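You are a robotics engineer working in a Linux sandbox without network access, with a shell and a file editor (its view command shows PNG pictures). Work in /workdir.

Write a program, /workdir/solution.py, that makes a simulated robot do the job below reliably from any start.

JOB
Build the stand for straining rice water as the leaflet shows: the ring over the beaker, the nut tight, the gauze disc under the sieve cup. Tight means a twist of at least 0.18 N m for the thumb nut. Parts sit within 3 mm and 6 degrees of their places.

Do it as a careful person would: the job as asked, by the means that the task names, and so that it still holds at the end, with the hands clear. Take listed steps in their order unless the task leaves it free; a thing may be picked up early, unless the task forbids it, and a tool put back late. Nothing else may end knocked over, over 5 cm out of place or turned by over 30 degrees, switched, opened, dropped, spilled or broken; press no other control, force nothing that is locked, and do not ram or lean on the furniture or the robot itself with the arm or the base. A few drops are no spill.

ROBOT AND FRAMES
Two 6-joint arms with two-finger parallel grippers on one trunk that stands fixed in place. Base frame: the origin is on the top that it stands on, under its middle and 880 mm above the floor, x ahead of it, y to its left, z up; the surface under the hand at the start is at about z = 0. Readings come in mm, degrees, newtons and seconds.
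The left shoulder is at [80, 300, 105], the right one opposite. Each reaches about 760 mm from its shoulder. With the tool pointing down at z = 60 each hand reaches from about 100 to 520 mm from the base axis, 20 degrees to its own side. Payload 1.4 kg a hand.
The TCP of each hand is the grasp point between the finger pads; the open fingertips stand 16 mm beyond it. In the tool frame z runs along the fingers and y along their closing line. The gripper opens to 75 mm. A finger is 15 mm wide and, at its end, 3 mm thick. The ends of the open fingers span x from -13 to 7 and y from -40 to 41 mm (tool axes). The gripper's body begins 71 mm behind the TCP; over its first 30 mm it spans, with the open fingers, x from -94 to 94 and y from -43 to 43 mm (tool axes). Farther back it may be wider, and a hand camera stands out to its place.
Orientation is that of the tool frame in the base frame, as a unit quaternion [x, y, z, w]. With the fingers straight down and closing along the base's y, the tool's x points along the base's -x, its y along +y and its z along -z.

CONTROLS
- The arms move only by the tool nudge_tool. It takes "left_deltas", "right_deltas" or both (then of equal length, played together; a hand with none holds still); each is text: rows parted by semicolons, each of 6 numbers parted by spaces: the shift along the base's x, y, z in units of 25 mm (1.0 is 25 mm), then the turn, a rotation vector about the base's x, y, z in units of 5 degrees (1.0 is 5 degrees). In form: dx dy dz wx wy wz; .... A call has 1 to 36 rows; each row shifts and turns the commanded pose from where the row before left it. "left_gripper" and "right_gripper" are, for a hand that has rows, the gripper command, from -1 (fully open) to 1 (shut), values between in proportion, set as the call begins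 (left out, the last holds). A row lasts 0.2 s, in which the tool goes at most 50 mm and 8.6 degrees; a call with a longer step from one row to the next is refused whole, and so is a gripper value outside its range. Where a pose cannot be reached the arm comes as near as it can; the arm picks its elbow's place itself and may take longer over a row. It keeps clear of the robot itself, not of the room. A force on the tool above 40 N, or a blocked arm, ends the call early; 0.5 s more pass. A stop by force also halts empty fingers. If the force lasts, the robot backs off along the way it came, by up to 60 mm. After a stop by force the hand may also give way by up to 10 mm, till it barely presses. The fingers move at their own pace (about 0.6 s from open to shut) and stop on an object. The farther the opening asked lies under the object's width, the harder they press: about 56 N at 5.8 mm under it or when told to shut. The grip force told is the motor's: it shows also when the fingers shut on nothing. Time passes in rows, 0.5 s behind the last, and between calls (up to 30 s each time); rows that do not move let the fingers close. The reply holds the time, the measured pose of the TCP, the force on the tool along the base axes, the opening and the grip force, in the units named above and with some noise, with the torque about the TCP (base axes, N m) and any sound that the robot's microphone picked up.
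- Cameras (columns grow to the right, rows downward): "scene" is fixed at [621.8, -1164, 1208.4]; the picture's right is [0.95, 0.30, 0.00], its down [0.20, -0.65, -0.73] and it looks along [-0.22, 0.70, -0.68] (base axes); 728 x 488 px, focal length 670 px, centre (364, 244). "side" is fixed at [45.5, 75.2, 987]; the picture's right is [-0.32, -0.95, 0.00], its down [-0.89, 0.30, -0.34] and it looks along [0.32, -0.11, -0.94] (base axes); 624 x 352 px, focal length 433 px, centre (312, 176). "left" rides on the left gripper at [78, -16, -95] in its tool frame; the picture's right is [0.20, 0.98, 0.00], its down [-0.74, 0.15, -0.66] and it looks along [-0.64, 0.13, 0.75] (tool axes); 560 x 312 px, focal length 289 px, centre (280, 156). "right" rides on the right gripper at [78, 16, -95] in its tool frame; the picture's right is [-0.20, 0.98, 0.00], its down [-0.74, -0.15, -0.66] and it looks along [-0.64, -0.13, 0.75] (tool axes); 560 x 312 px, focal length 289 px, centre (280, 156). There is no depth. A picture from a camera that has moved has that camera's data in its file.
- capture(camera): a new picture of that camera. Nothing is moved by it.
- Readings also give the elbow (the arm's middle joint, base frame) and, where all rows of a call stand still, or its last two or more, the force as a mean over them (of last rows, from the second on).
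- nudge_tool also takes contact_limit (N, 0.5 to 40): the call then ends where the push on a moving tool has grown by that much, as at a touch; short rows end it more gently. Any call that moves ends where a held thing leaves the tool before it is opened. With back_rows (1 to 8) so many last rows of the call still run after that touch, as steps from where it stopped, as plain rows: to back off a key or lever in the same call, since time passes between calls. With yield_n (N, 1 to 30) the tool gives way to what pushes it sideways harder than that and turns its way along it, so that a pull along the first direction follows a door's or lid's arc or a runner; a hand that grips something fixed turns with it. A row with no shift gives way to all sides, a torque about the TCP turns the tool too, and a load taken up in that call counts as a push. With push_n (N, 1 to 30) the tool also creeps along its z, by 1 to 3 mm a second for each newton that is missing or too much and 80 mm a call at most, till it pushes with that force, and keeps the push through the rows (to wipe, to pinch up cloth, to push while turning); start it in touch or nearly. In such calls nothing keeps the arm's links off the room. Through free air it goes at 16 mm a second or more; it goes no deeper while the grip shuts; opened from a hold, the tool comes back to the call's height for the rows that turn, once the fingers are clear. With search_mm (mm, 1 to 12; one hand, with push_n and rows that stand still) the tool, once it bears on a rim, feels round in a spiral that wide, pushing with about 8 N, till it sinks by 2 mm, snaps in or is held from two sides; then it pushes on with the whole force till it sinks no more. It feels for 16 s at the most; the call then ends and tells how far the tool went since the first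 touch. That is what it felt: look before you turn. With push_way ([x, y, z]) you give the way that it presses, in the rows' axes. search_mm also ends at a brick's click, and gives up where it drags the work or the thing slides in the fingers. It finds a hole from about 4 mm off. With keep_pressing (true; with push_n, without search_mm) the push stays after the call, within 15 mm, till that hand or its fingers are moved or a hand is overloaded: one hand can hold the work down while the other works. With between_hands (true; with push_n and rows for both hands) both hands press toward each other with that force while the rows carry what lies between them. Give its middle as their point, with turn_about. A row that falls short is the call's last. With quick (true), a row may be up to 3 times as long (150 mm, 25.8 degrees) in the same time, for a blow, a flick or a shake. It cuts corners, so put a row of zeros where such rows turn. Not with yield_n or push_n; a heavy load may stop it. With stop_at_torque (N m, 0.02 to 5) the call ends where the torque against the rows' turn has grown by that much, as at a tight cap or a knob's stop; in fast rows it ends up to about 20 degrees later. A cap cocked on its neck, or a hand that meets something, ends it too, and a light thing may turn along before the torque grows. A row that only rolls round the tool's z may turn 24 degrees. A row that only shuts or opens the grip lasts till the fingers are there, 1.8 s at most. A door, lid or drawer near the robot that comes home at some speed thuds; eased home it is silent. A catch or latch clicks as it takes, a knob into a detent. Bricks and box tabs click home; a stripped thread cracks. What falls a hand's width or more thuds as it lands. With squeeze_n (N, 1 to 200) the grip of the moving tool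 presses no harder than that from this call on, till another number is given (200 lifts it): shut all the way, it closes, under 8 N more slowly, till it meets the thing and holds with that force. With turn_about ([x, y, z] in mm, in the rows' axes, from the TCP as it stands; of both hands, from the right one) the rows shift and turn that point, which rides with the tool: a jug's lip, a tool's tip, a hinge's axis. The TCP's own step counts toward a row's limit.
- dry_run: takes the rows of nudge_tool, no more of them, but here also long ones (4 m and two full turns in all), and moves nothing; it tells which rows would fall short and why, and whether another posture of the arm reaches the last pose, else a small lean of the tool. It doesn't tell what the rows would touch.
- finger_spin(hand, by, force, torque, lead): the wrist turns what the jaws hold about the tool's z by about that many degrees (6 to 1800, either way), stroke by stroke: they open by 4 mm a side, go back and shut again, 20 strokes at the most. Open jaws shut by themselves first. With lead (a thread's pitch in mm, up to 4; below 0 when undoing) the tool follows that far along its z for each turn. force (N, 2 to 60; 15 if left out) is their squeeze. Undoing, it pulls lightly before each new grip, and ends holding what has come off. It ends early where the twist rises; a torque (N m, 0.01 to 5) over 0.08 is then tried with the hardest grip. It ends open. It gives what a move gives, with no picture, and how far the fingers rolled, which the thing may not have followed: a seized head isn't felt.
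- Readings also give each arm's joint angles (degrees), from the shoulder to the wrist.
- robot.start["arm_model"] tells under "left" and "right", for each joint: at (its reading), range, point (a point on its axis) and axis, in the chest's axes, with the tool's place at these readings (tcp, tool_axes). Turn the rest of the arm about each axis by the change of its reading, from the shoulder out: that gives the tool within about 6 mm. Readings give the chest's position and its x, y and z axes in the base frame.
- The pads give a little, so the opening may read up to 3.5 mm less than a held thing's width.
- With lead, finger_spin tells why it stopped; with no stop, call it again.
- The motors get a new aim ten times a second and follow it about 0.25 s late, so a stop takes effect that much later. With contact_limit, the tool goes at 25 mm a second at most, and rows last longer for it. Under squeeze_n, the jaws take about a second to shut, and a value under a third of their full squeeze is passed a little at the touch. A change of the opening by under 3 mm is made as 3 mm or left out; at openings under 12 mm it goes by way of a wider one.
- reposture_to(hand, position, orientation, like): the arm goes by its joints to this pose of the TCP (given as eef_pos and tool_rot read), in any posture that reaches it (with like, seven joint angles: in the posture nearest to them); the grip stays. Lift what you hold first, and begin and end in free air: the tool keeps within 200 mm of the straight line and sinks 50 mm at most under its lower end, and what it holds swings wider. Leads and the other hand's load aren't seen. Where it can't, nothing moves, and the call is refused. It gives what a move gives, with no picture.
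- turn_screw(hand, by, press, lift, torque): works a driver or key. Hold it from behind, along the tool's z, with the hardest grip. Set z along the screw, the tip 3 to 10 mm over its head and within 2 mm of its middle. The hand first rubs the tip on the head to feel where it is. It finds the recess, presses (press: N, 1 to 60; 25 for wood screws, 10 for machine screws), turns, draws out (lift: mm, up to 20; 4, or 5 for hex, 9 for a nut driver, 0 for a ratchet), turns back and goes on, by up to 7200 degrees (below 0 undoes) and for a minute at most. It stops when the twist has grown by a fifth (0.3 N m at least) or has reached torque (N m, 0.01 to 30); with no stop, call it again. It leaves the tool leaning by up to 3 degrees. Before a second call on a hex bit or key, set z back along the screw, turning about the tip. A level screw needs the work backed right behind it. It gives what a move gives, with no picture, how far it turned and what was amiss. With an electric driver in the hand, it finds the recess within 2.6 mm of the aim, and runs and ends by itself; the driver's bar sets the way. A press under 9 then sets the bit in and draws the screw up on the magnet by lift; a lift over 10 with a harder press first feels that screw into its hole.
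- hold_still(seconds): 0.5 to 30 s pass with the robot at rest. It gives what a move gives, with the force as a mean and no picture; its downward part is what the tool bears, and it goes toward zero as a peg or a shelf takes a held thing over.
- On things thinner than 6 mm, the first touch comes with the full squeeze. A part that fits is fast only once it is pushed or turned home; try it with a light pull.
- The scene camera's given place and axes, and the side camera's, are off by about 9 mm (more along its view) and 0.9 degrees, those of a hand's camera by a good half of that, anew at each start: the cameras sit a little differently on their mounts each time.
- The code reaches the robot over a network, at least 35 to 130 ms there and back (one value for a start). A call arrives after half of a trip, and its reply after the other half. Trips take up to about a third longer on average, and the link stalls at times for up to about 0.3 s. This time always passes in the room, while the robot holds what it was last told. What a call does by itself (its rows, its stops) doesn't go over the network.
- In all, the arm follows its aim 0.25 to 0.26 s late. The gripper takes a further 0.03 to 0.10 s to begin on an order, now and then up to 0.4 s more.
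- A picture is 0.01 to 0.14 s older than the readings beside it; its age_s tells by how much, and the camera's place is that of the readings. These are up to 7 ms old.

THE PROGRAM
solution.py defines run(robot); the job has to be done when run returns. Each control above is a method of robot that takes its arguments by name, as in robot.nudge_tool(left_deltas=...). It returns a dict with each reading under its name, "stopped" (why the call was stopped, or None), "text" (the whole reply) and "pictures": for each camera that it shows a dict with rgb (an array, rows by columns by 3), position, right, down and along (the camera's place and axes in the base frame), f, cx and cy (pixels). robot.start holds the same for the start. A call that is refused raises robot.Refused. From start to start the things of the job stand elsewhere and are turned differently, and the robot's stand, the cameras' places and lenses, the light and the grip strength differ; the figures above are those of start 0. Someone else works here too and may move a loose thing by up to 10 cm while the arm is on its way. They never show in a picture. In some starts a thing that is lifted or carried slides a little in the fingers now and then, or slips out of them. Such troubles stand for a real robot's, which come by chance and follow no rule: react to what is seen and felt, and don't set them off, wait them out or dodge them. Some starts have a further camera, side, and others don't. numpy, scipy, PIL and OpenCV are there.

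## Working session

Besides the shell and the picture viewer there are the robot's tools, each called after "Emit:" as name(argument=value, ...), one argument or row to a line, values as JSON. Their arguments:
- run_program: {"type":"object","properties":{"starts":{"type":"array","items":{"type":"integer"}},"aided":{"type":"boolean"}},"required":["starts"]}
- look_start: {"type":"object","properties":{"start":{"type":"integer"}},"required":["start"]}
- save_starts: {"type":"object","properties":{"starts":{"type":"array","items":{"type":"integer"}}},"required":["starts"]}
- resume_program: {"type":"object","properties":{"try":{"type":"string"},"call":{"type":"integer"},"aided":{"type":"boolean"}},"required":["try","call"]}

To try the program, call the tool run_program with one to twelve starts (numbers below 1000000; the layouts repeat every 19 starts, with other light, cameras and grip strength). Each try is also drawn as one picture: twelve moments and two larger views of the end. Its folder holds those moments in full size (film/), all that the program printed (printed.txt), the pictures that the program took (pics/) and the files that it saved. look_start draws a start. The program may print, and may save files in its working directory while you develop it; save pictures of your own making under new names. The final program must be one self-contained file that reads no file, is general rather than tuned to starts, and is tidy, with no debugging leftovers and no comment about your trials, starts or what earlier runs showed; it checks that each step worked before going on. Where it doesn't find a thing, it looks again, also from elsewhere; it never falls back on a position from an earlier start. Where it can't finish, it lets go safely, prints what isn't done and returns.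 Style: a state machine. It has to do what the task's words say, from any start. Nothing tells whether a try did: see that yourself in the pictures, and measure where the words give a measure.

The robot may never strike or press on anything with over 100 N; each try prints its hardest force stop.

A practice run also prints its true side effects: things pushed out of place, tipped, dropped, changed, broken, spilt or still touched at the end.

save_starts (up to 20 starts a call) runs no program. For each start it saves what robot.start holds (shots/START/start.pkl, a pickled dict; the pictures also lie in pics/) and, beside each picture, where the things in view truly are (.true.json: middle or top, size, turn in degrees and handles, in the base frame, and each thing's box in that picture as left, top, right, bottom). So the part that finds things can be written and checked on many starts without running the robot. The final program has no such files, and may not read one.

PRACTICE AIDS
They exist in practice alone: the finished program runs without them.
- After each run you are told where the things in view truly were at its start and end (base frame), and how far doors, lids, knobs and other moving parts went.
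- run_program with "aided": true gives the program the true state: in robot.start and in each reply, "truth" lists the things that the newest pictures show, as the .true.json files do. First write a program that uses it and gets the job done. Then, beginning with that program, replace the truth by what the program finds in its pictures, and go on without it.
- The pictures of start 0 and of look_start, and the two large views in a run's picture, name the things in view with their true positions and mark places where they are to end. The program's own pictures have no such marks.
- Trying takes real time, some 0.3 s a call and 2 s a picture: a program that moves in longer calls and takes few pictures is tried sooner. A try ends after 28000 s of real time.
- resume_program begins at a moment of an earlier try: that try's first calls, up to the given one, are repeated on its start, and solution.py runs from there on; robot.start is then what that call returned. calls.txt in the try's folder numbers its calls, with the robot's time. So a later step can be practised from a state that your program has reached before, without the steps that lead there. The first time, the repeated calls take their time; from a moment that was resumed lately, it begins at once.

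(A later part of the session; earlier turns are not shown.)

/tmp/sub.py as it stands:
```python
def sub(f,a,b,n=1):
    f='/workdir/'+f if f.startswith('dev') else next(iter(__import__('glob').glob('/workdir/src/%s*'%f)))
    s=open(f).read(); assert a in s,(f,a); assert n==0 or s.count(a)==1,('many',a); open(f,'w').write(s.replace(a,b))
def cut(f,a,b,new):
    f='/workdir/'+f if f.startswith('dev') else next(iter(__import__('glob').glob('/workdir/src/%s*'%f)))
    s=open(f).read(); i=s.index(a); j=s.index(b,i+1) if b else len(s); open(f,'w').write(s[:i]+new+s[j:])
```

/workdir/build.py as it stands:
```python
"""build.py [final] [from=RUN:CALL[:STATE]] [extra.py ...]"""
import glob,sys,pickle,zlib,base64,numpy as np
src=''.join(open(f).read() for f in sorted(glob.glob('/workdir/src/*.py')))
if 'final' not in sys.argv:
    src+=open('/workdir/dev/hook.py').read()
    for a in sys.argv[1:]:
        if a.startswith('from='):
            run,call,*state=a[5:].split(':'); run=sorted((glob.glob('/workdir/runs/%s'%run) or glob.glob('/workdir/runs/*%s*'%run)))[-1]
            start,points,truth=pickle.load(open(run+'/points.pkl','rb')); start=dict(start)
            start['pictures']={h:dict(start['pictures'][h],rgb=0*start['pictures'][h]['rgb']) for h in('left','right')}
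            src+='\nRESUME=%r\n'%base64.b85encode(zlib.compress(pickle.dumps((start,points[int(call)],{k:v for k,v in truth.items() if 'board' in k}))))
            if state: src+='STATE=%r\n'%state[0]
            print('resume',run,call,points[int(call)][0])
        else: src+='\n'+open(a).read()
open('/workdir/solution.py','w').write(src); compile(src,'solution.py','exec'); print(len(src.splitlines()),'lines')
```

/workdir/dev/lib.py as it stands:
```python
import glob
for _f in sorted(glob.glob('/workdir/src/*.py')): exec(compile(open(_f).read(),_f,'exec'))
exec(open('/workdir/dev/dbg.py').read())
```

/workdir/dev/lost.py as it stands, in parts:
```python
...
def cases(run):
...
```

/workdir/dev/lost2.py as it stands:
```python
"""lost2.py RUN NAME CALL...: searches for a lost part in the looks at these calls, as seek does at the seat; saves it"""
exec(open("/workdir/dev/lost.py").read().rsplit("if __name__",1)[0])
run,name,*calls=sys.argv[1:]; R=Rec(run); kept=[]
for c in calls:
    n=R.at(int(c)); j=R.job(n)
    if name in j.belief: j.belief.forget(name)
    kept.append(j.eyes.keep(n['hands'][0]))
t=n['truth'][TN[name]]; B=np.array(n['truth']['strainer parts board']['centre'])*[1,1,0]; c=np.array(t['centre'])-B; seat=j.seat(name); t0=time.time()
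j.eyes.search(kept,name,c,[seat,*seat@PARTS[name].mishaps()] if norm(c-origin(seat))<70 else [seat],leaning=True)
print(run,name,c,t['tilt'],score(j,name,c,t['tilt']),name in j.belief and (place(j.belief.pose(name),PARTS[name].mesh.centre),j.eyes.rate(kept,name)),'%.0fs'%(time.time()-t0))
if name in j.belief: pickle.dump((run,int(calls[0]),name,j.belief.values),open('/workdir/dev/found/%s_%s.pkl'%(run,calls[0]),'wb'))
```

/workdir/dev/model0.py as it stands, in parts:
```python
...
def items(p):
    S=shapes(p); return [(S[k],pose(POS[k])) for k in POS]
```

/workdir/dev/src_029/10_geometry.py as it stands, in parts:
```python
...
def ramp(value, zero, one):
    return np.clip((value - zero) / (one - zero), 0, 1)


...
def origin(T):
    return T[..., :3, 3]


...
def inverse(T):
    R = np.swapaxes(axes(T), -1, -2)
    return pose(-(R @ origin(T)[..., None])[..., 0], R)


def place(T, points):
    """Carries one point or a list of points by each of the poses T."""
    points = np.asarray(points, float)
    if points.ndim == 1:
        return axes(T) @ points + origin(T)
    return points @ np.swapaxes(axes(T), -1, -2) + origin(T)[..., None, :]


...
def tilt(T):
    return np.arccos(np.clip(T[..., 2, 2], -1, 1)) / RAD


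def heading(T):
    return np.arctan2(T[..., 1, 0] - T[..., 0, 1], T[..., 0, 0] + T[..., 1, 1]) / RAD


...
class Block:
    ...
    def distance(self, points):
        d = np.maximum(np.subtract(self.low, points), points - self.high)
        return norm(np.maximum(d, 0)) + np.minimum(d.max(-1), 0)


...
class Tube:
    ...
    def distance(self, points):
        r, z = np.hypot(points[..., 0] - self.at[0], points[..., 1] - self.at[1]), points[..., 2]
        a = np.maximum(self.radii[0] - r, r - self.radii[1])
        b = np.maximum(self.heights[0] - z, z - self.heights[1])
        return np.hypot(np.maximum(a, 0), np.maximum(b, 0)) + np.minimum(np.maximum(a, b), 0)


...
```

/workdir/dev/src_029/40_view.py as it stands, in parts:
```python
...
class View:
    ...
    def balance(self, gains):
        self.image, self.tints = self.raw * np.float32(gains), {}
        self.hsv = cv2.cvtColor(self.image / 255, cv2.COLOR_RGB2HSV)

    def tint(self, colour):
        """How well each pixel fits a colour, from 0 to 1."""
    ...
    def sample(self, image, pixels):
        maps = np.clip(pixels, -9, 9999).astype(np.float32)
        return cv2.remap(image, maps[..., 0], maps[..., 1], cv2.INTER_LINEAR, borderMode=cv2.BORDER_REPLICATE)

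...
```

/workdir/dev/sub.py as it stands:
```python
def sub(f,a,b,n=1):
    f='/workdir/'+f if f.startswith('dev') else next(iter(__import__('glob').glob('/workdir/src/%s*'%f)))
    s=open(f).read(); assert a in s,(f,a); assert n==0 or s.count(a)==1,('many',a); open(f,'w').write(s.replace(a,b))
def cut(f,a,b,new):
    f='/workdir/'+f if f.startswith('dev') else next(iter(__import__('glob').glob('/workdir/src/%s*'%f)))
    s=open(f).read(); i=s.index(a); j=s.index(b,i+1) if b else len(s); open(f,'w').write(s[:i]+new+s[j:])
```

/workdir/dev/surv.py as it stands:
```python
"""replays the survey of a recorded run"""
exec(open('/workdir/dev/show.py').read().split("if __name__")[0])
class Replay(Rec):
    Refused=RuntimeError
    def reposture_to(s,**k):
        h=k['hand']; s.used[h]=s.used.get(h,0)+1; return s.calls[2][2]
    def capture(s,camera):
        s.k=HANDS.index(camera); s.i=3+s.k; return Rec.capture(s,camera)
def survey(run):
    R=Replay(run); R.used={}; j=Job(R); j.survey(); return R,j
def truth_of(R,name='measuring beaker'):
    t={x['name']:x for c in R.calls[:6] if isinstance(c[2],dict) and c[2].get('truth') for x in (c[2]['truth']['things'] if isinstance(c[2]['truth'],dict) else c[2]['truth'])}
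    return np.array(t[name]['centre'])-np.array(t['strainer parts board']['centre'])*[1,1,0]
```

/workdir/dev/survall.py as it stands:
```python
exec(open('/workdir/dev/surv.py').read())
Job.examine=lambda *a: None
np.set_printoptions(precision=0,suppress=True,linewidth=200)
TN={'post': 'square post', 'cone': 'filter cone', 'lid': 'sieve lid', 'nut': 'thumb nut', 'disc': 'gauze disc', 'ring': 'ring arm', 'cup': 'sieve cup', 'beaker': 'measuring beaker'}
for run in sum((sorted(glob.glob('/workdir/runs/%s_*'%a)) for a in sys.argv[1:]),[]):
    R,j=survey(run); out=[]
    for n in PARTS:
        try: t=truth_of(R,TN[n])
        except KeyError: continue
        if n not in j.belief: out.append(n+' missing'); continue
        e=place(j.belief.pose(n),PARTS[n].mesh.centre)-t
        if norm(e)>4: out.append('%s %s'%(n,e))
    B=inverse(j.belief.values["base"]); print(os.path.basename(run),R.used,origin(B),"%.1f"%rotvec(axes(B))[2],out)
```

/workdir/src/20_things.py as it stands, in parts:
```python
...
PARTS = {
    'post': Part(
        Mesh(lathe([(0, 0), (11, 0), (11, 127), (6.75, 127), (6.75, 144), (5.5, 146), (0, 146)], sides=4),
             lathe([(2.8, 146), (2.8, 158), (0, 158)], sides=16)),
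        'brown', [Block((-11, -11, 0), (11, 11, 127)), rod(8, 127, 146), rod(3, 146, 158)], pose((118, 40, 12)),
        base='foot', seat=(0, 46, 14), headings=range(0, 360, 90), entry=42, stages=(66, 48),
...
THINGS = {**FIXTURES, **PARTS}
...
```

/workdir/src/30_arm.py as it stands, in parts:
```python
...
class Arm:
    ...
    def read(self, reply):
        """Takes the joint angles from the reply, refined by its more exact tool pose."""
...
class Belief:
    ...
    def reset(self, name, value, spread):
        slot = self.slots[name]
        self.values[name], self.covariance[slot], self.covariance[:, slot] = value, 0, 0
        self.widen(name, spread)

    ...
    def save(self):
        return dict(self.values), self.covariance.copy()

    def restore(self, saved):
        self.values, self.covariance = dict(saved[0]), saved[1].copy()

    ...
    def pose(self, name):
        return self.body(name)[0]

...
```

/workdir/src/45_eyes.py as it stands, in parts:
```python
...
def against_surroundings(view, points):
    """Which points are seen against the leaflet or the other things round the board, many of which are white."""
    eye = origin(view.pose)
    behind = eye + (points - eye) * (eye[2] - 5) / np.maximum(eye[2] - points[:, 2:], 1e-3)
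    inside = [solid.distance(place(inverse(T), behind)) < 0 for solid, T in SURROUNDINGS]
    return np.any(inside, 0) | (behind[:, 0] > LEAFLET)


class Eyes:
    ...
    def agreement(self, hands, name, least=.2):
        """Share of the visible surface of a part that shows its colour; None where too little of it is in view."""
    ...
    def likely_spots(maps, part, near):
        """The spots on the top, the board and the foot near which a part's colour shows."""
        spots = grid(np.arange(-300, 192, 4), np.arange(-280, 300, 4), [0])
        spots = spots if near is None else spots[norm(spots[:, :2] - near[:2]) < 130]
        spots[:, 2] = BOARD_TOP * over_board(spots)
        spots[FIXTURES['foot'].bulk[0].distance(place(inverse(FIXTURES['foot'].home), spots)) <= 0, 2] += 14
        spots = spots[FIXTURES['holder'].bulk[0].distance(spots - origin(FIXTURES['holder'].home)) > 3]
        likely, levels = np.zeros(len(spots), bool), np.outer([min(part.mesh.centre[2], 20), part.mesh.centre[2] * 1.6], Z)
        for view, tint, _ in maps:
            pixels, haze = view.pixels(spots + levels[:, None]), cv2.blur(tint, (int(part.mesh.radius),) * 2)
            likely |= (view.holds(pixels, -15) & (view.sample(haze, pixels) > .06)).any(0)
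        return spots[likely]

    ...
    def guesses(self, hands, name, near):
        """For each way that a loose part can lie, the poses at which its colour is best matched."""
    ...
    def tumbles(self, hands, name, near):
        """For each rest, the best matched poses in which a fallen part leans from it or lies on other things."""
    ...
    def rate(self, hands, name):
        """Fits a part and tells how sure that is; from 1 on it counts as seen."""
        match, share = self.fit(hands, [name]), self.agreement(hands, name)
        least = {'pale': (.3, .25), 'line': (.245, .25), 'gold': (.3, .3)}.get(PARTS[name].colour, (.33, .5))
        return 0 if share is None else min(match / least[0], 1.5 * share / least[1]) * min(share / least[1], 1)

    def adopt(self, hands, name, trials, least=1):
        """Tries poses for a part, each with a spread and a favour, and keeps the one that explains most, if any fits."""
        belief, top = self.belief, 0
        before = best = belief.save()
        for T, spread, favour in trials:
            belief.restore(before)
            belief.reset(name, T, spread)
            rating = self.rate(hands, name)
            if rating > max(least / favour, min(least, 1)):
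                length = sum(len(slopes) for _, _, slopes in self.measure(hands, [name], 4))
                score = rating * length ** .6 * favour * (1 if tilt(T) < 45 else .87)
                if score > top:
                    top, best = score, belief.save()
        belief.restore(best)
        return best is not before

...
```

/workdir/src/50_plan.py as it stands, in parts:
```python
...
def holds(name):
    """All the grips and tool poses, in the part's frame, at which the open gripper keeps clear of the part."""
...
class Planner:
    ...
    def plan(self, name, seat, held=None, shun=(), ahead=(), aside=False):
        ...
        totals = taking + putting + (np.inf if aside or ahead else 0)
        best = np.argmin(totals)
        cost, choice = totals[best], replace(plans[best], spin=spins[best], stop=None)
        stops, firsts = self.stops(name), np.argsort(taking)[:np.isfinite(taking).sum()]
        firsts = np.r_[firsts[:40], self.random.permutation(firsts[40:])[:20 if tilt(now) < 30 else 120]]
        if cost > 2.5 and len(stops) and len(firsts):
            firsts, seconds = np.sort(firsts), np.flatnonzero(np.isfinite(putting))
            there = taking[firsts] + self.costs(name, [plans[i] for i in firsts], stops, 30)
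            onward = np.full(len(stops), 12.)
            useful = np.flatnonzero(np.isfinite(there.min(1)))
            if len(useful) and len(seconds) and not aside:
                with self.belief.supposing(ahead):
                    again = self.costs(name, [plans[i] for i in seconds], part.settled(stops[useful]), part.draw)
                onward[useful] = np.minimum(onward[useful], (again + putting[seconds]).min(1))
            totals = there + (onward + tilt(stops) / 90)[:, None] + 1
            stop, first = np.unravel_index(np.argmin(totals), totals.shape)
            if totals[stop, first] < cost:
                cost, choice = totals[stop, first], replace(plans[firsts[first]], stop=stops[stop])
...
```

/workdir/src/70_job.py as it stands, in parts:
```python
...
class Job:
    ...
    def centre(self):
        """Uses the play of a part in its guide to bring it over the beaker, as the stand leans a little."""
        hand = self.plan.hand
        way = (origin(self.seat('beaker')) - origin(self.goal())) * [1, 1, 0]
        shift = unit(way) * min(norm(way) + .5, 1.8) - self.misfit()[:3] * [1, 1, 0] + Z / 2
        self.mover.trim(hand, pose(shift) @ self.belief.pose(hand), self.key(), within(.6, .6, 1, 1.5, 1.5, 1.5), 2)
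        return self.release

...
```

```bash
cd /workdir; cat > /tmp/e11.py <<'EOF'
exec(open('/workdir/dev/sub.py').read())
sub('45','''    def adopt(self, hands, name, trials, least=1):''','''    def afloat(self, name):
        """Whether nothing would bear a part that lay as it is believed to."""
        points = place(self.belief.pose(name), PARTS[name].mesh.corners)
        gaps = [solid.distance(place(inverse(self.belief.pose(other)), points)).min()
                for other, thing in THINGS.items() if other != name and other in self.belief for solid in thing.bulk]
        return name not in self.belief.holders and min(points[:, 2].min(), *gaps) > 5

    def adopt(self, hands, name, trials, least=1):''')
sub('45','''score = rating * length ** .6 * favour * (1 if tilt(T) < 45 else .87)''','''score = rating * length ** .6 * favour * (1 if tilt(T) < 45 else .87) * (1 - .3 * self.afloat(name))''')
sub('50','''            onward = np.full(len(stops), 12.)
''','''            onward = self.random.uniform(12, 15, len(stops))        # where no stop leads on, chance decides
''')
EOF
python3 /tmp/e11.py; python3 build.py; export OMP_NUM_THREADS=1 OPENBLAS_NUM_THREADS=1; (python3 dev/why.py cup 2>&1 | cut -c1-260 & python3 dev/lost2.py 030_start53 disc 889 894 897 901; wait); ./L 027_start9 133 160 100 | grep look | head -5; python3 dev/show.py 027_start9 141 146 030_start53; cp v/a.png v/b1.png; python3 dev/show.py 030_start53 plain 894 901; python3 -c "
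import cv2,numpy as np
a=[cv2.imread(f) for f in ('v/b1.png','v/a.png')]; cv2.imwrite('v/a.png',cv2.resize(np.vstack(a),None,fx=.85,fy=.85,interpolation=cv2.INTER_AREA))"
```

```text
2494 lines
030_start49 cup [-71. -82.  31.] axis [ 0.  -0.2  1. ]:[-0.1  0.1] l27 35>35 direct 2s
030_start49 cup [  36. -142.   31.] axis [-0. -0. -1.]:[0. 0.] ['r27 3>5 [  90. -150.] t180', 'l27 35>55 [-188.  -58.] t90'] NO WAY; can take: 24 stops 65
    left (62, 0, 27) 0 [-0.2 -0.2 -0.9] 13.0 [('cone0', 63), ('trunk', 69), ('cone1', 73)]
    left (-62, 0, 27) 0 [-0.2 -0.2 -0.9] 12.0 [('trunk', 63), ('cone0', 67), ('ring2', 69)]
    left (-62, 0, 27) 0 [-0.3 -0.3 -0.9] 13.0 [('cone0', 61), ('ring2', 65), ('cone1', 65)]
    left (62, 0, 27) 0 [-0.2 -0.2 -1. ] 12.0 [('trunk', 61), ('cone0', 74), ('ring2', 76)]
030_start53 disc [88. 11. 27.] 172 BAD e13 t9 (array([86.4,  7.5, 39.1]), np.float64(1.7182016598959797)) 14s
144 look l None None | fix=0.53
```

View /workdir/v/a.png

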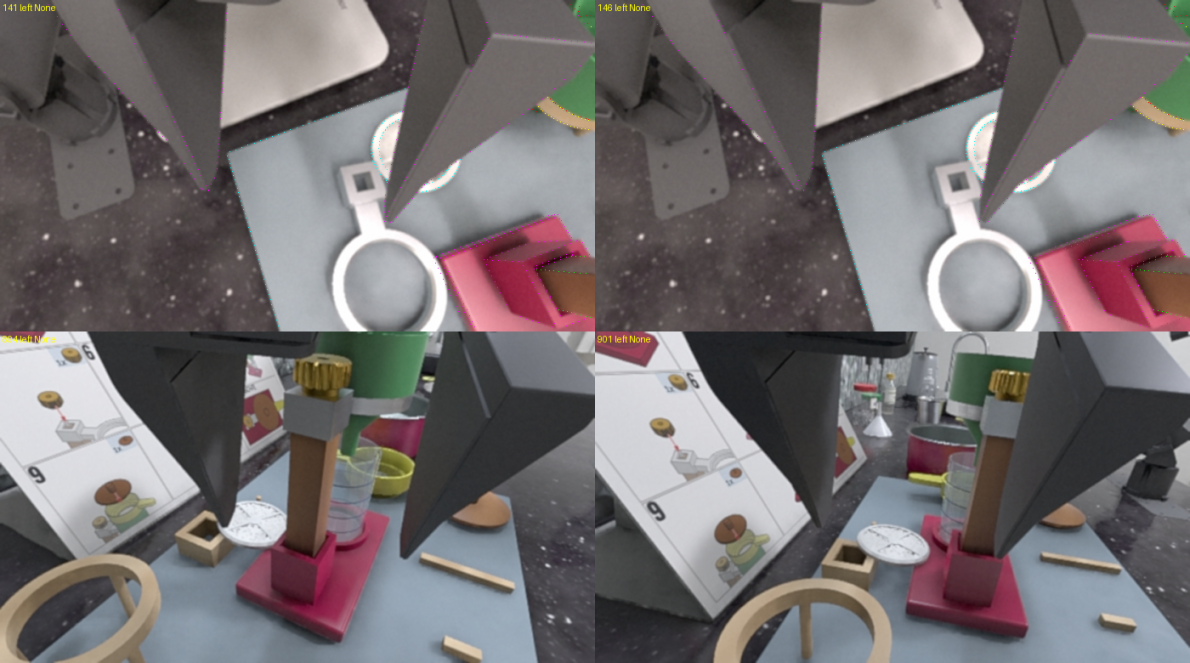

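```bash
cd /workdir; export OMP_NUM_THREADS=1 OPENBLAS_NUM_THREADS=1; cat > /tmp/t2.py <<'EOF'
exec(open("/workdir/dev/lost.py").read().rsplit("if __name__",1)[0])
for run,call,name,j,kept,near,c,t in cases('027_start9'):
    print(near,c,len(kept)); v=kept[0]; print(origin(v.pose))
    cv2.imwrite('/workdir/v/a.png',np.hstack([v.image[...,::-1].clip(0,255),np.dstack([v.tint('pale')*255]*3)]).astype(np.uint8))
    for nr in (near,c):
      for T in j.eyes.guesses(kept,name,nr)+j.eyes.tumbles(kept,name,nr):
        s=j.belief.save(); j.belief.reset(name,T,[6,6,6,9,9,9]); r=j.eyes.rate(kept,name); print(place(T,PARTS[name].mesh.centre),heading(T).round(),tilt(T).round(),'%.2f'%r,j.eyes.agreement(kept,name)); j.belief.restore(s)
EOF
python3 /tmp/t2.py
```

```text
[-48.2  75.1 198.1] [-63.  93.  26.] 1
[-100.8  105.6  258. ]
[-48.8 251.8  22. ] -165.0 0.0 0.00 None
[-52.  253.5  22. ] 180.0 0.0 0.00 None
[-51.2 251.8  22. ] 165.0 0.0 0.00 None
[-88.7 246.8  22. ] -150.0 0.0 0.00 None
[-42.2 249.6  49.4] -178.0 45.0 0.00 None
[-47.7 247.5  51.4] -161.0 48.0 0.00 None
[-90.8 252.1  45.1] -171.0 42.0 0.00 None
[-51.8 250.3  50.5] -169.0 48.0 0.00 None
[-65.2 251.4  45.3] -140.0 42.0 0.00 None
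[-53.4 256.   47. ] -170.0 58.0 0.00 None
[-74.5 250.4  41.2] 173.0 36.0 0.00 None
[-64.1 230.   55.2] 159.0 57.0 0.00 None
[-68.  269.5  10. ] 180.0 0.0 0.00 None
[-48.8 267.8  10. ] -165.0 0.0 0.00 None
[-40.7 250.8  22. ] -150.0 0.0 0.00 None
[-83.2 255.8  22. ] 165.0 0.0 0.00 None
[-86.2 261.7  48.1] -169.0 46.0 0.00 None
[-85.1 257.7  48.7] 154.0 43.0 0.00 None
[-90.7 257.7  48. ] 148.0 47.0 0.00 None
[-90.7 263.4  42.2] 170.0 34.0 0.00 None
[-96.3 260.2  48.6] -141.0 48.0 0.00 None
[-59.4 274.7  36.8] -179.0 28.0 0.00 None
[-79.4 257.6  47.2] -136.0 47.0 0.00 None
[-57.3 270.2  39.9] 175.0 31.0 0.00 None
```

View /workdir/v/a.png

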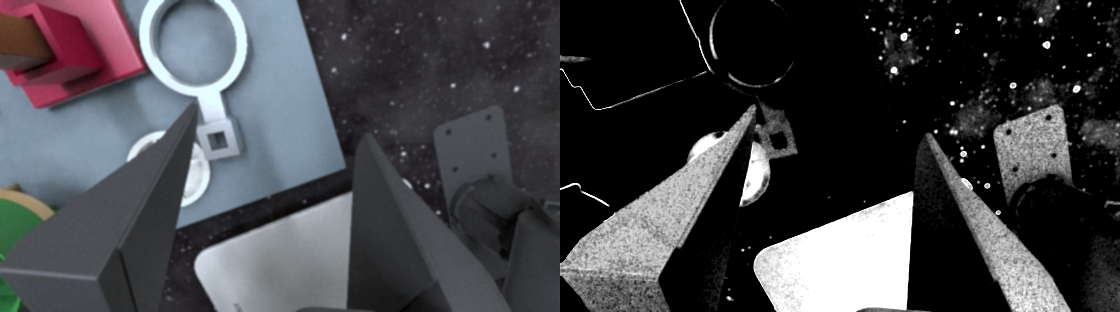

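```bash
cd /workdir; cat > /tmp/e12.py <<'EOF'
exec(open('/workdir/dev/sub.py').read())
sub('40','''        self.image, self.tints = self.raw * np.float32(gains), {}
''','''        """Takes out a colour cast; what is overexposed stays as white as it can be."""
        self.image, self.tints = self.raw * np.float32(gains), {}
        self.image += ramp(self.raw, 238, 251) * (self.image.max(2, keepdims=True) - self.image)
''')
sub('45','''        likely, levels = np.zeros(len(spots), bool), np.outer([min(part.mesh.centre[2], 20), part.mesh.centre[2] * 1.6], Z)
        for view, tint, _ in maps:
            pixels, haze = view.pixels(spots + levels[:, None]), cv2.blur(tint, (int(part.mesh.radius),) * 2)
            likely |= (view.holds(pixels, -15) & (view.sample(haze, pixels) > .06)).any(0)
''','''        likely, middle = np.zeros(len(spots), bool), part.mesh.centre[2]
        for (view, tint, _), level in itertools.product(maps, (min(middle, 20), 1.6 * middle)):
            pixels, haze = view.pixels(spots + level * Z), cv2.blur(tint, (int(part.mesh.radius),) * 2)
            telling = ~against_surroundings(view, spots + level * Z) | (part.colour != 'pale')
            likely |= view.holds(pixels, -15) & (view.sample(haze, pixels[None])[0] > .06) & telling
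''')
EOF
python3 /tmp/e12.py; python3 build.py; export OMP_NUM_THREADS=1 OPENBLAS_NUM_THREADS=1; python3 /tmp/t2.py | head -8;  (timeout 550 python3 dev/survall.py 027 030 > /tmp/sv.txt 2>&1 &) ; timeout 550 python3 dev/survall.py 028 026 029; sleep 15; cat /tmp/sv.txt
```

```text
2497 lines
[-48.2  75.1 198.1] [-63.  93.  26.] 1
[-100.8  105.6  258. ]
[-56.8  92.2  22. ] -15.0 0.0 1.53 0.41827482
[-60.   94.5  22. ] 0.0 0.0 1.57 0.3500035
[-52.7  89.2  22. ] -30.0 0.0 1.53 0.43359753
[-21.2  91.3  22. ] 60.0 0.0 0.40 0.3962344
[-59.9  97.2  54.2] -29.0 29.0 0.92 0.4507155
[-65.6  64.3  58.4] -160.0 40.0 1.05 0.43197635
028_start38 {'left': 1, 'right': 1} [393.  -6.   0.] -0.3 []
028_start40 {'left': 1, 'right': 1} [336. -55.   0.] 0.5 []
028_start43 {'left': 1, 'right': 1} [394.  46.   0.] -0.3 ['beaker missing']
028_start45 {'left': 1, 'right': 1} [332. -55.   1.] -0.9 []
028_start50 {'left': 1, 'right': 1} [395.  47.   1.] 0.5 []
028_start56 {'left': 1, 'right': 1} [392. -53.   0.] -0.3 ['nut [-7. -3.  6.]']
026_start31 {'left': 1, 'right': 1} [394.  47.   1.] 0.3 []
026_start32 {'left': 1, 'right': 1} [341. -54.  -0.] 1.5 ['lid missing']
026_start33 {'left': 1, 'right': 1} [345.  41.   0.] 0.1 ['beaker missing']
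026_start34 {'left': 1, 'right': 1} [388.  41.   0.] -1.6 ['beaker missing']
026_start36 {'left': 1, 'right': 1} [388.  -9.   0.] -1.2 []
026_start37 {'left': 1, 'right': 1} [393. -53.   0.] -0.2 []
029_start41 {'left': 1, 'right': 1} [384.  -5.  -0.] 0.3 []
029_start42 {'left': 1, 'right': 1} [383.  -0.  -0.] 0.9 ['beaker missing', 'cup [-1.  7. -0.]']
029_start46 {'left': 1, 'right': 1} [383.  -5.   0.] 1.4 []
029_start47 {'left': 1, 'right': 1} [334.  -6.   0.] -0.0 ['beaker missing']
027_start18 {'left': 1, 'right': 1} [393. -53.   0.] -0.2 []
027_start2 {'left': 1, 'right': 1} [336. -54.   0.] 0.6 ['lid missing']
027_start20 {'left': 1, 'right': 1} [398.  -3.   1.] -0.5 []
027_start22 {'left': 1, 'right': 1} [384.  -4.  -0.] 0.4 []
027_start26 {'left': 1, 'right': 1} [331. -55.   0.] -0.8 []
027_start35 {'left': 1, 'right': 1} [386.  -4.   0.] -0.0 []
027_start37 {'left': 1, 'right': 1} [392. -53.   0.] -0.3 ['nut [-7. -3.  6.]']
027_start44 {'left': 1, 'right': 1} [386.  -5.  -0.] -0.6 []
027_start9 {'left': 1, 'right': 1} [334.  -5.  -0.] 0.1 ['beaker missing']
030_start48 {'left': 1, 'right': 1} [329.  -3.  -0.] 0.3 ['beaker missing']
030_start49 {'left': 1, 'right': 1} [388.  99.  -0.] 1.4 ['beaker missing', 'cone missing']
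030_start51 {'left': 1, 'right': 1} [341. -54.  -0.] 1.4 ['lid missing']
030_start52 {'left': 1, 'right': 1} [345.  42.   1.] 0.2 ['beaker missing']
030_start53 {'left': 1, 'right': 1} [388.  41.   0.] -1.6 ['beaker missing']
```

```bash
cd /workdir && ls && wc -l src/* && ls dev | head -80 && cat build.py && cat S L
```

```text
L
S
build.py
dev
pics
runs
shots
solution.py
src
start0
tools_sum.py
v
   232 src/10_geometry.py
   243 src/20_things.py
   240 src/30_arm.py
   167 src/40_view.py
   427 src/45_eyes.py
   305 src/50_plan.py
   228 src/60_move.py
   531 src/70_job.py
  2373 total
BA005.pkl
T005.pkl
base.py
beak.py
calls.py
cp.py
crop.py
cupturn.py
d_early.py
d_late.py
dbg.py
drop.py
fake.py
fin.py
fing.py
fing2.py
found
handle.py
handle2.py
handle3.py
hook.py
joints.py
kin.py
lags.py
lags2.py
lib.py
lost.py
lost2.py
lostall.sh
lostsave.py
lostv.py
meet.py
model0.py
mont.py
near.py
plan1.py
plantest.py
replay.py
rt.py
rt2.py
rz.py
short.py
show.py
slips.py
src_024
src_026
src_028
src_029
srch.py
sub.py
surv.py
survall.py
sv.py
sv2.py
t1.py
t10.py
t11.py
t12.py
t2.py
t3.py
t4.py
t5.py
t6.py
t7.py
t8.py
t9.py
tr.py
unc.py
vis0.py
why.py
x_tight.py
"""build.py [final] [from=RUN:CALL[:STATE]] [extra.py ...]"""
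import glob,sys,pickle,zlib,base64,numpy as np
src=''.join(open(f).read() for f in sorted(glob.glob('/workdir/src/*.py')))
if 'final' not in sys.argv:
    src+=open('/workdir/dev/hook.py').read()
    for a in sys.argv[1:]:
        if a.startswith('from='):
            run,call,*state=a[5:].split(':'); run=sorted((glob.glob('/workdir/runs/%s'%run) or glob.glob('/workdir/runs/*%s*'%run)))[-1]
            start,points,truth=pickle.load(open(run+'/points.pkl','rb')); start=dict(start)
            start['pictures']={h:dict(start['pictures'][h],rgb=0*start['pictures'][h]['rgb']) for h in('left','right')}
            src+='\nRESUME=%r\n'%base64.b85encode(zlib.compress(pickle.dumps((start,points[int(call)],{k:v for k,v in truth.items() if 'board' in k}))))
            if state: src+='STATE=%r\n'%state[0]
            print('resume',run,call,points[int(call)][0])
        else: src+='\n'+open(a).read()
open('/workdir/solution.py','w').write(src); compile(src,'solution.py','exec'); print(len(src.splitlines()),'lines')
#!/usr/bin/env python3
"""S RUN: one-screen digest of each start of a run"""
import glob,sys,re
for d in sorted(glob.glob('/workdir/runs/%s_*'%sys.argv[1])):
    print('#',d.split('/')[-1], ' | '.join(l.strip()[:110] for l in open(d+'/printed.txt')))
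    try: lines=open(d+'/log.txt').read().splitlines()
    except: continue
    out=[]
    for l in lines:
        l=re.sub(r' +',' ',l.strip()).replace('[ ','[').replace(' ]',']')
        m=re.match(r'(\d+) DONE (\w+) (\[.*?\])',l)
        if m: out.append('%s %s%s'%(m[1],m[2],m[3].replace('. ',' ').replace('.]',']')))
        elif re.match(r'\d+ == (recover|seek|set_down|abandon)',l): out.append(l.split(' [')[0].replace('== ','').upper())
        elif 'SOUND' in l or 'REFUSED' in l or ('STOPPED' in l and 'torque grew' not in l): out.append(l[:120])
    print('  ','; '.join(out))
#!/bin/bash
# L RUN FROM TO [width]: compact log
d=$(ls -d /workdir/runs/$1 2>/dev/null || ls -d /workdir/runs/*$1* | tail -1)
awk -v a=${2:-0} -v b=${3:-99999} '$1>=a && $1<=b' $d/log.txt | sed 's/  */ /g; s/\[ /[/g; s/ \]/]/g; s/\. / /g; s/\.\]/]/g; s/-0\([] ]\)/0\1/g; s/np.float64//g' | cut -c1-${4:-170}
```

```bash
cd /workdir && cat dev/plantest.py && ls runs 2>/dev/null | tail -5; ls -d 0* 2>/dev/null | tail -20
```

```text
exec(open('dev/lib.py').read())
import json,os
N={'square post':('post',79),'filter cone':('cone',46),'sieve lid':('lid',15.5),'thumb nut':('nut',8),'gauze disc':('disc',9),'ring arm':('ring',10),'sieve cup':('cup',17),'measuring beaker':('beaker',42.5)}
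def truth(s):
    t={}
    for c in('side','left','right','scene'):
        try: t.update({x['name']:x for x in json.load(open('shots/%d/pics/000_%s.true.json'%(s,c)))['things']})
        except FileNotFoundError: pass
    return t
def make(s):
    st=pickle.load(open('shots/%d/start.pkl'%s,'rb')); t={**truth(s+19),**truth(s)}
    class R: start=st
    j=Job(R); b=np.array(t['strainer parts board']['centre'])*[1,1,0]; j.belief.reset('base',pose(-b),np.ones(6))
    for k,(n,dz) in N.items():
        if PARTS[n].home is not None: T=PARTS[n].home
        else:
            x=t[k]; c=np.array(x['centre'])-b; R_=turn(x['yaw']*Z*(n=='cup'))
            if x['tilt']>60: R_=turn({4:183,15:179,18:16}[s]*Z)@PARTS[n].rests[1]
            elif x['tilt']>5: R_=turn(-x['tilt']*Y)
            T=pose(c-R_@PARTS[n].mesh.centre,R_)
        j.belief.reset(n,T,np.ones(6))
    for h in HANDS: j.eyes.views[h]=View(st['pictures'][h])
    return j,b
def put(j,h,q): j.arms[h].reading=q.copy(); j.arms[h].command=q.copy()
def bear(T): return np.arctan2(-T[1,0]+T[1,2]*0,-T[0,0])/RAD
def show(j,p,n):
    T=j.belief.pose(n)@p.hold; g=j.goal()@p.hold
    return '%s %s%d:%d>%d'%(n[:4],p.hand[0],tilt(p.hold@pose(R=np.diag([-1,1,-1.]))).round(),bear(T).round(),bear(g).round())
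def trial(j,verbose=True):
    out=[]; tries=0
    while j.todo:
        for h,sd in zip(HANDS,(1,-1)): put(j,h,j.planner.resting(h))
        n=j.name='nut' if j.shut_in('nut') and tries<3 else j.todo[0]; part=PARTS[n]
        try:
            tries+=1
            if tries>4: raise Setback
            p=j.plan=j.planner.plan(n,j.seat(n),None,(),j.ahead(n)); g=j.goal(); o=show(j,p,n)
            if p.stop is not None:
                out.append(o+' STOP%s t%d'%(origin(g)[:2].round(),tilt(g))); j.belief.reset(n,g,np.ones(6)); continue
            out.append(o)
        except Setback: g=j.seat(n)@yawed(part.headings[0] if len(part.headings) else 0); out.append(n+' NONE')
        j.belief.reset(n,g,np.ones(6)); j.todo.remove(n); tries=0
        if os.environ.get('UPTO')==n: break
    return out
if __name__=='__main__':
  for s in map(int,sys.argv[1:]) if sys.argv[1:] else range(19):
    j,b=make(s); t0=time.time(); out=trial(j)
    print(s,b[:2],' | '.join(out),'%.0fs'%(time.time()-t0))
030_start48
030_start49
030_start51
030_start52
030_start53
```

```bash
cd /workdir && export OMP_NUM_THREADS=1 OPENBLAS_NUM_THREADS=1 && python3 build.py && (time (python3 dev/plantest.py 0 1 2 3 4 5 6 7 8 9 > /tmp/p1.txt 2>&1 & python3 dev/plantest.py 10 11 12 13 14 15 16 17 18 > /tmp/p2.txt 2>&1; wait)); cat /tmp/p1.txt /tmp/p2.txt | cut -c1-330
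```

```text
2497 lines
0 [385.  -5.] post l35:0>0 | beak r35:60>60 | ring l35:0>0 | nut r15:30>30 STOP[ -70. -100.] t0 | nut l30:-45>-45 | cone l45:-30>-45 | disc r30:45>45 | cup l30:-60>-120 STOP[-80. 130.] t0 | cup r35:60>30 | lid l45:-122>-60 26s
1 [385.  -5.] post l35:0>0 | beak r35:60>60 | ring l35:0>0 | nut r35:15>30 | cone l45:-30>-45 | disc r30:45>45 | cup l30:-60>-120 STOP[-80. 130.] t0 | cup r35:60>30 | lid l45:-60>-60 20s
2 [335. -55.] post r30:0>0 | beak r35:60>60 | ring r35:0>0 | nut r25:30>45 | cone l45:-45>-45 | disc r30:45>45 | cup r5:60>45 STOP[-80. 130.] t0 | cup r30:105>30 | lid l45:-60>-60 19s
3 [385.  -5.] post l35:0>0 | beak r35:60>60 | ring l35:0>0 | nut l30:-60>-60 | cone l45:-30>-45 | disc r30:45>45 | cup l30:-60>-120 STOP[-80. 130.] t0 | cup r35:60>30 | lid l40:-89>-45 20s
4 [385.  -5.] post l35:0>0 | beak r75:3>45 STOP[-70. 160.] t88 | beak l45:-121>0 | ring l35:0>0 | nut r20:30>30 STOP[-100.  120.] t0 | nut r35:60>60 | cone l45:-30>-45 | disc r30:45>45 | cup l30:-60>-120 STOP[-80. 130.] t0 | cup r35:60>30 | lid l45:-60>-60 32s
5 [385.  45.] post l30:0>0 | beak r35:60>60 | ring l30:0>0 | nut r25:30>30 STOP[-70. -90.] t0 | nut l25:-30>-30 | cone l40:-30>-30 | disc l30:-75>-45 | cup r30:45>60 STOP[-80. 130.] t0 | cup l35:45>-60 | lid l40:-60>-45 23s
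6 [385.  -5.] post l35:0>0 | beak r35:60>60 | ring l35:0>0 | nut r20:30>30 STOP[-100.  120.] t0 | nut r35:60>60 | cone l45:-30>-45 | disc r30:45>45 | cup l30:-60>-120 STOP[-80. 130.] t0 | cup r35:60>30 | lid l45:-45>-45 23s
7 [335. -55.] post r30:0>0 | beak r35:60>60 | ring r35:0>0 | nut r25:15>45 | cone l45:-45>-45 | disc r30:75>45 | cup r5:60>45 STOP[-80. 130.] t0 | cup r30:105>30 | lid l45:-45>-45 20s
8 [385.  -5.] post l35:0>0 | beak r35:60>60 | ring l35:0>0 | nut r20:30>30 STOP[ -70. -100.] t0 | nut l30:-45>-45 | cone l45:-30>-45 | disc r30:45>45 | cup l30:-60>-120 STOP[-80. 130.] t0 | cup r35:60>30 | lid l40:-104>-45 23s
9 [335.  -5.] post l25:0>0 | beak r35:60>60 | ring r35:90>90 | nut l30:-75>-60 | cone l40:-30>-45 | disc r30:45>45 | cup r0:45>-30 STOP[-80. 130.] t0 | cup r30:60>45 | lid l40:-119>-60 20s
10 [335.  -5.] post l25:0>0 | beak r35:60>60 | ring r35:90>90 | nut l30:-90>-60 | cone l40:-30>-45 | disc r30:45>45 | cup r35:-37>45 | lid l40:-60>-60 16s
11 [385.  95.] post l25:0>0 | beak r35:60>60 | ring r25:0>0 STOP[ 100. -100.] t0 | ring l30:0>0 | nut l30:-60>-45 | cone l35:-30>-30 | disc l30:-75>-45 | cup l40:30>-60 | lid l35:-45>-45 18s
12 [385.  45.] post l30:0>0 | beak r35:60>60 | ring l30:0>0 | nut r20:30>30 STOP[-70. -80.] t0 | nut l25:-45>-30 | cone l40:-30>-30 | disc l30:-45>-45 | cup r30:45>60 STOP[-80. 130.] t0 | cup l35:45>-60 | lid l40:-45>-45 23s
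13 [335. -55.] post r30:0>0 | beak r35:60>60 | ring r35:0>0 | nut r25:60>45 | cone l45:-45>-45 | disc r30:45>45 | cup r5:60>45 STOP[-80. 130.] t0 | cup r30:105>30 | lid l45:-133>-60 20s
14 [335.  45.] post l25:0>0 | beak r40:60>60 | ring l25:0>0 | nut l25:-60>-45 | cone l35:-30>-45 | disc r30:45>45 | cup l35:30>-60 | lid l35:-45>-45 15s
15 [385.  45.] post l30:0>0 | beak l115:6>82 STOP[-89. 171.] t88 | beak l50:-93>0 | ring l30:0>0 | nut l25:-60>-30 | cone l40:-30>-30 | disc r35:45>45 | cup r30:45>60 STOP[-80. 130.] t0 | cup l35:45>-60 | lid l40:-45>-45 27s
16 [385.  -5.] post l35:0>0 | nut r20:45>45 STOP[-70. 120.] t0 | beak r35:75>60 | ring l35:0>0 | nut r35:45>45 | cone l45:-30>-45 | disc l35:-90>-45 | cup l30:-60>-120 STOP[-80. 130.] t0 | cup r35:60>30 | lid l45:-60>-60 27s
17 [385.  -5.] post l35:0>0 | beak r35:60>60 | ring l35:0>0 | nut r20:30>30 STOP[ -60. -100.] t0 | nut l30:-45>-45 | cone l45:-30>-45 | disc r30:45>45 | cup l30:-60>-120 STOP[-80. 130.] t0 | cup r35:60>30 | lid l45:-60>-60 23s
18 [385. -55.] post r35:0>0 | nut r115:16>45 STOP[-86. 104.] t90 | beak r35:60>60 | ring r40:0>0 | nut l60:45>-30 | cone l50:-30>-45 | disc r30:45>45 | cup r0:45>-30 STOP[-80. 130.] t0 | cup r35:45>30 | lid l50:-45>-45 30s
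real	3m47.605s
user	6m54.721s
sys	0m8.655s
```

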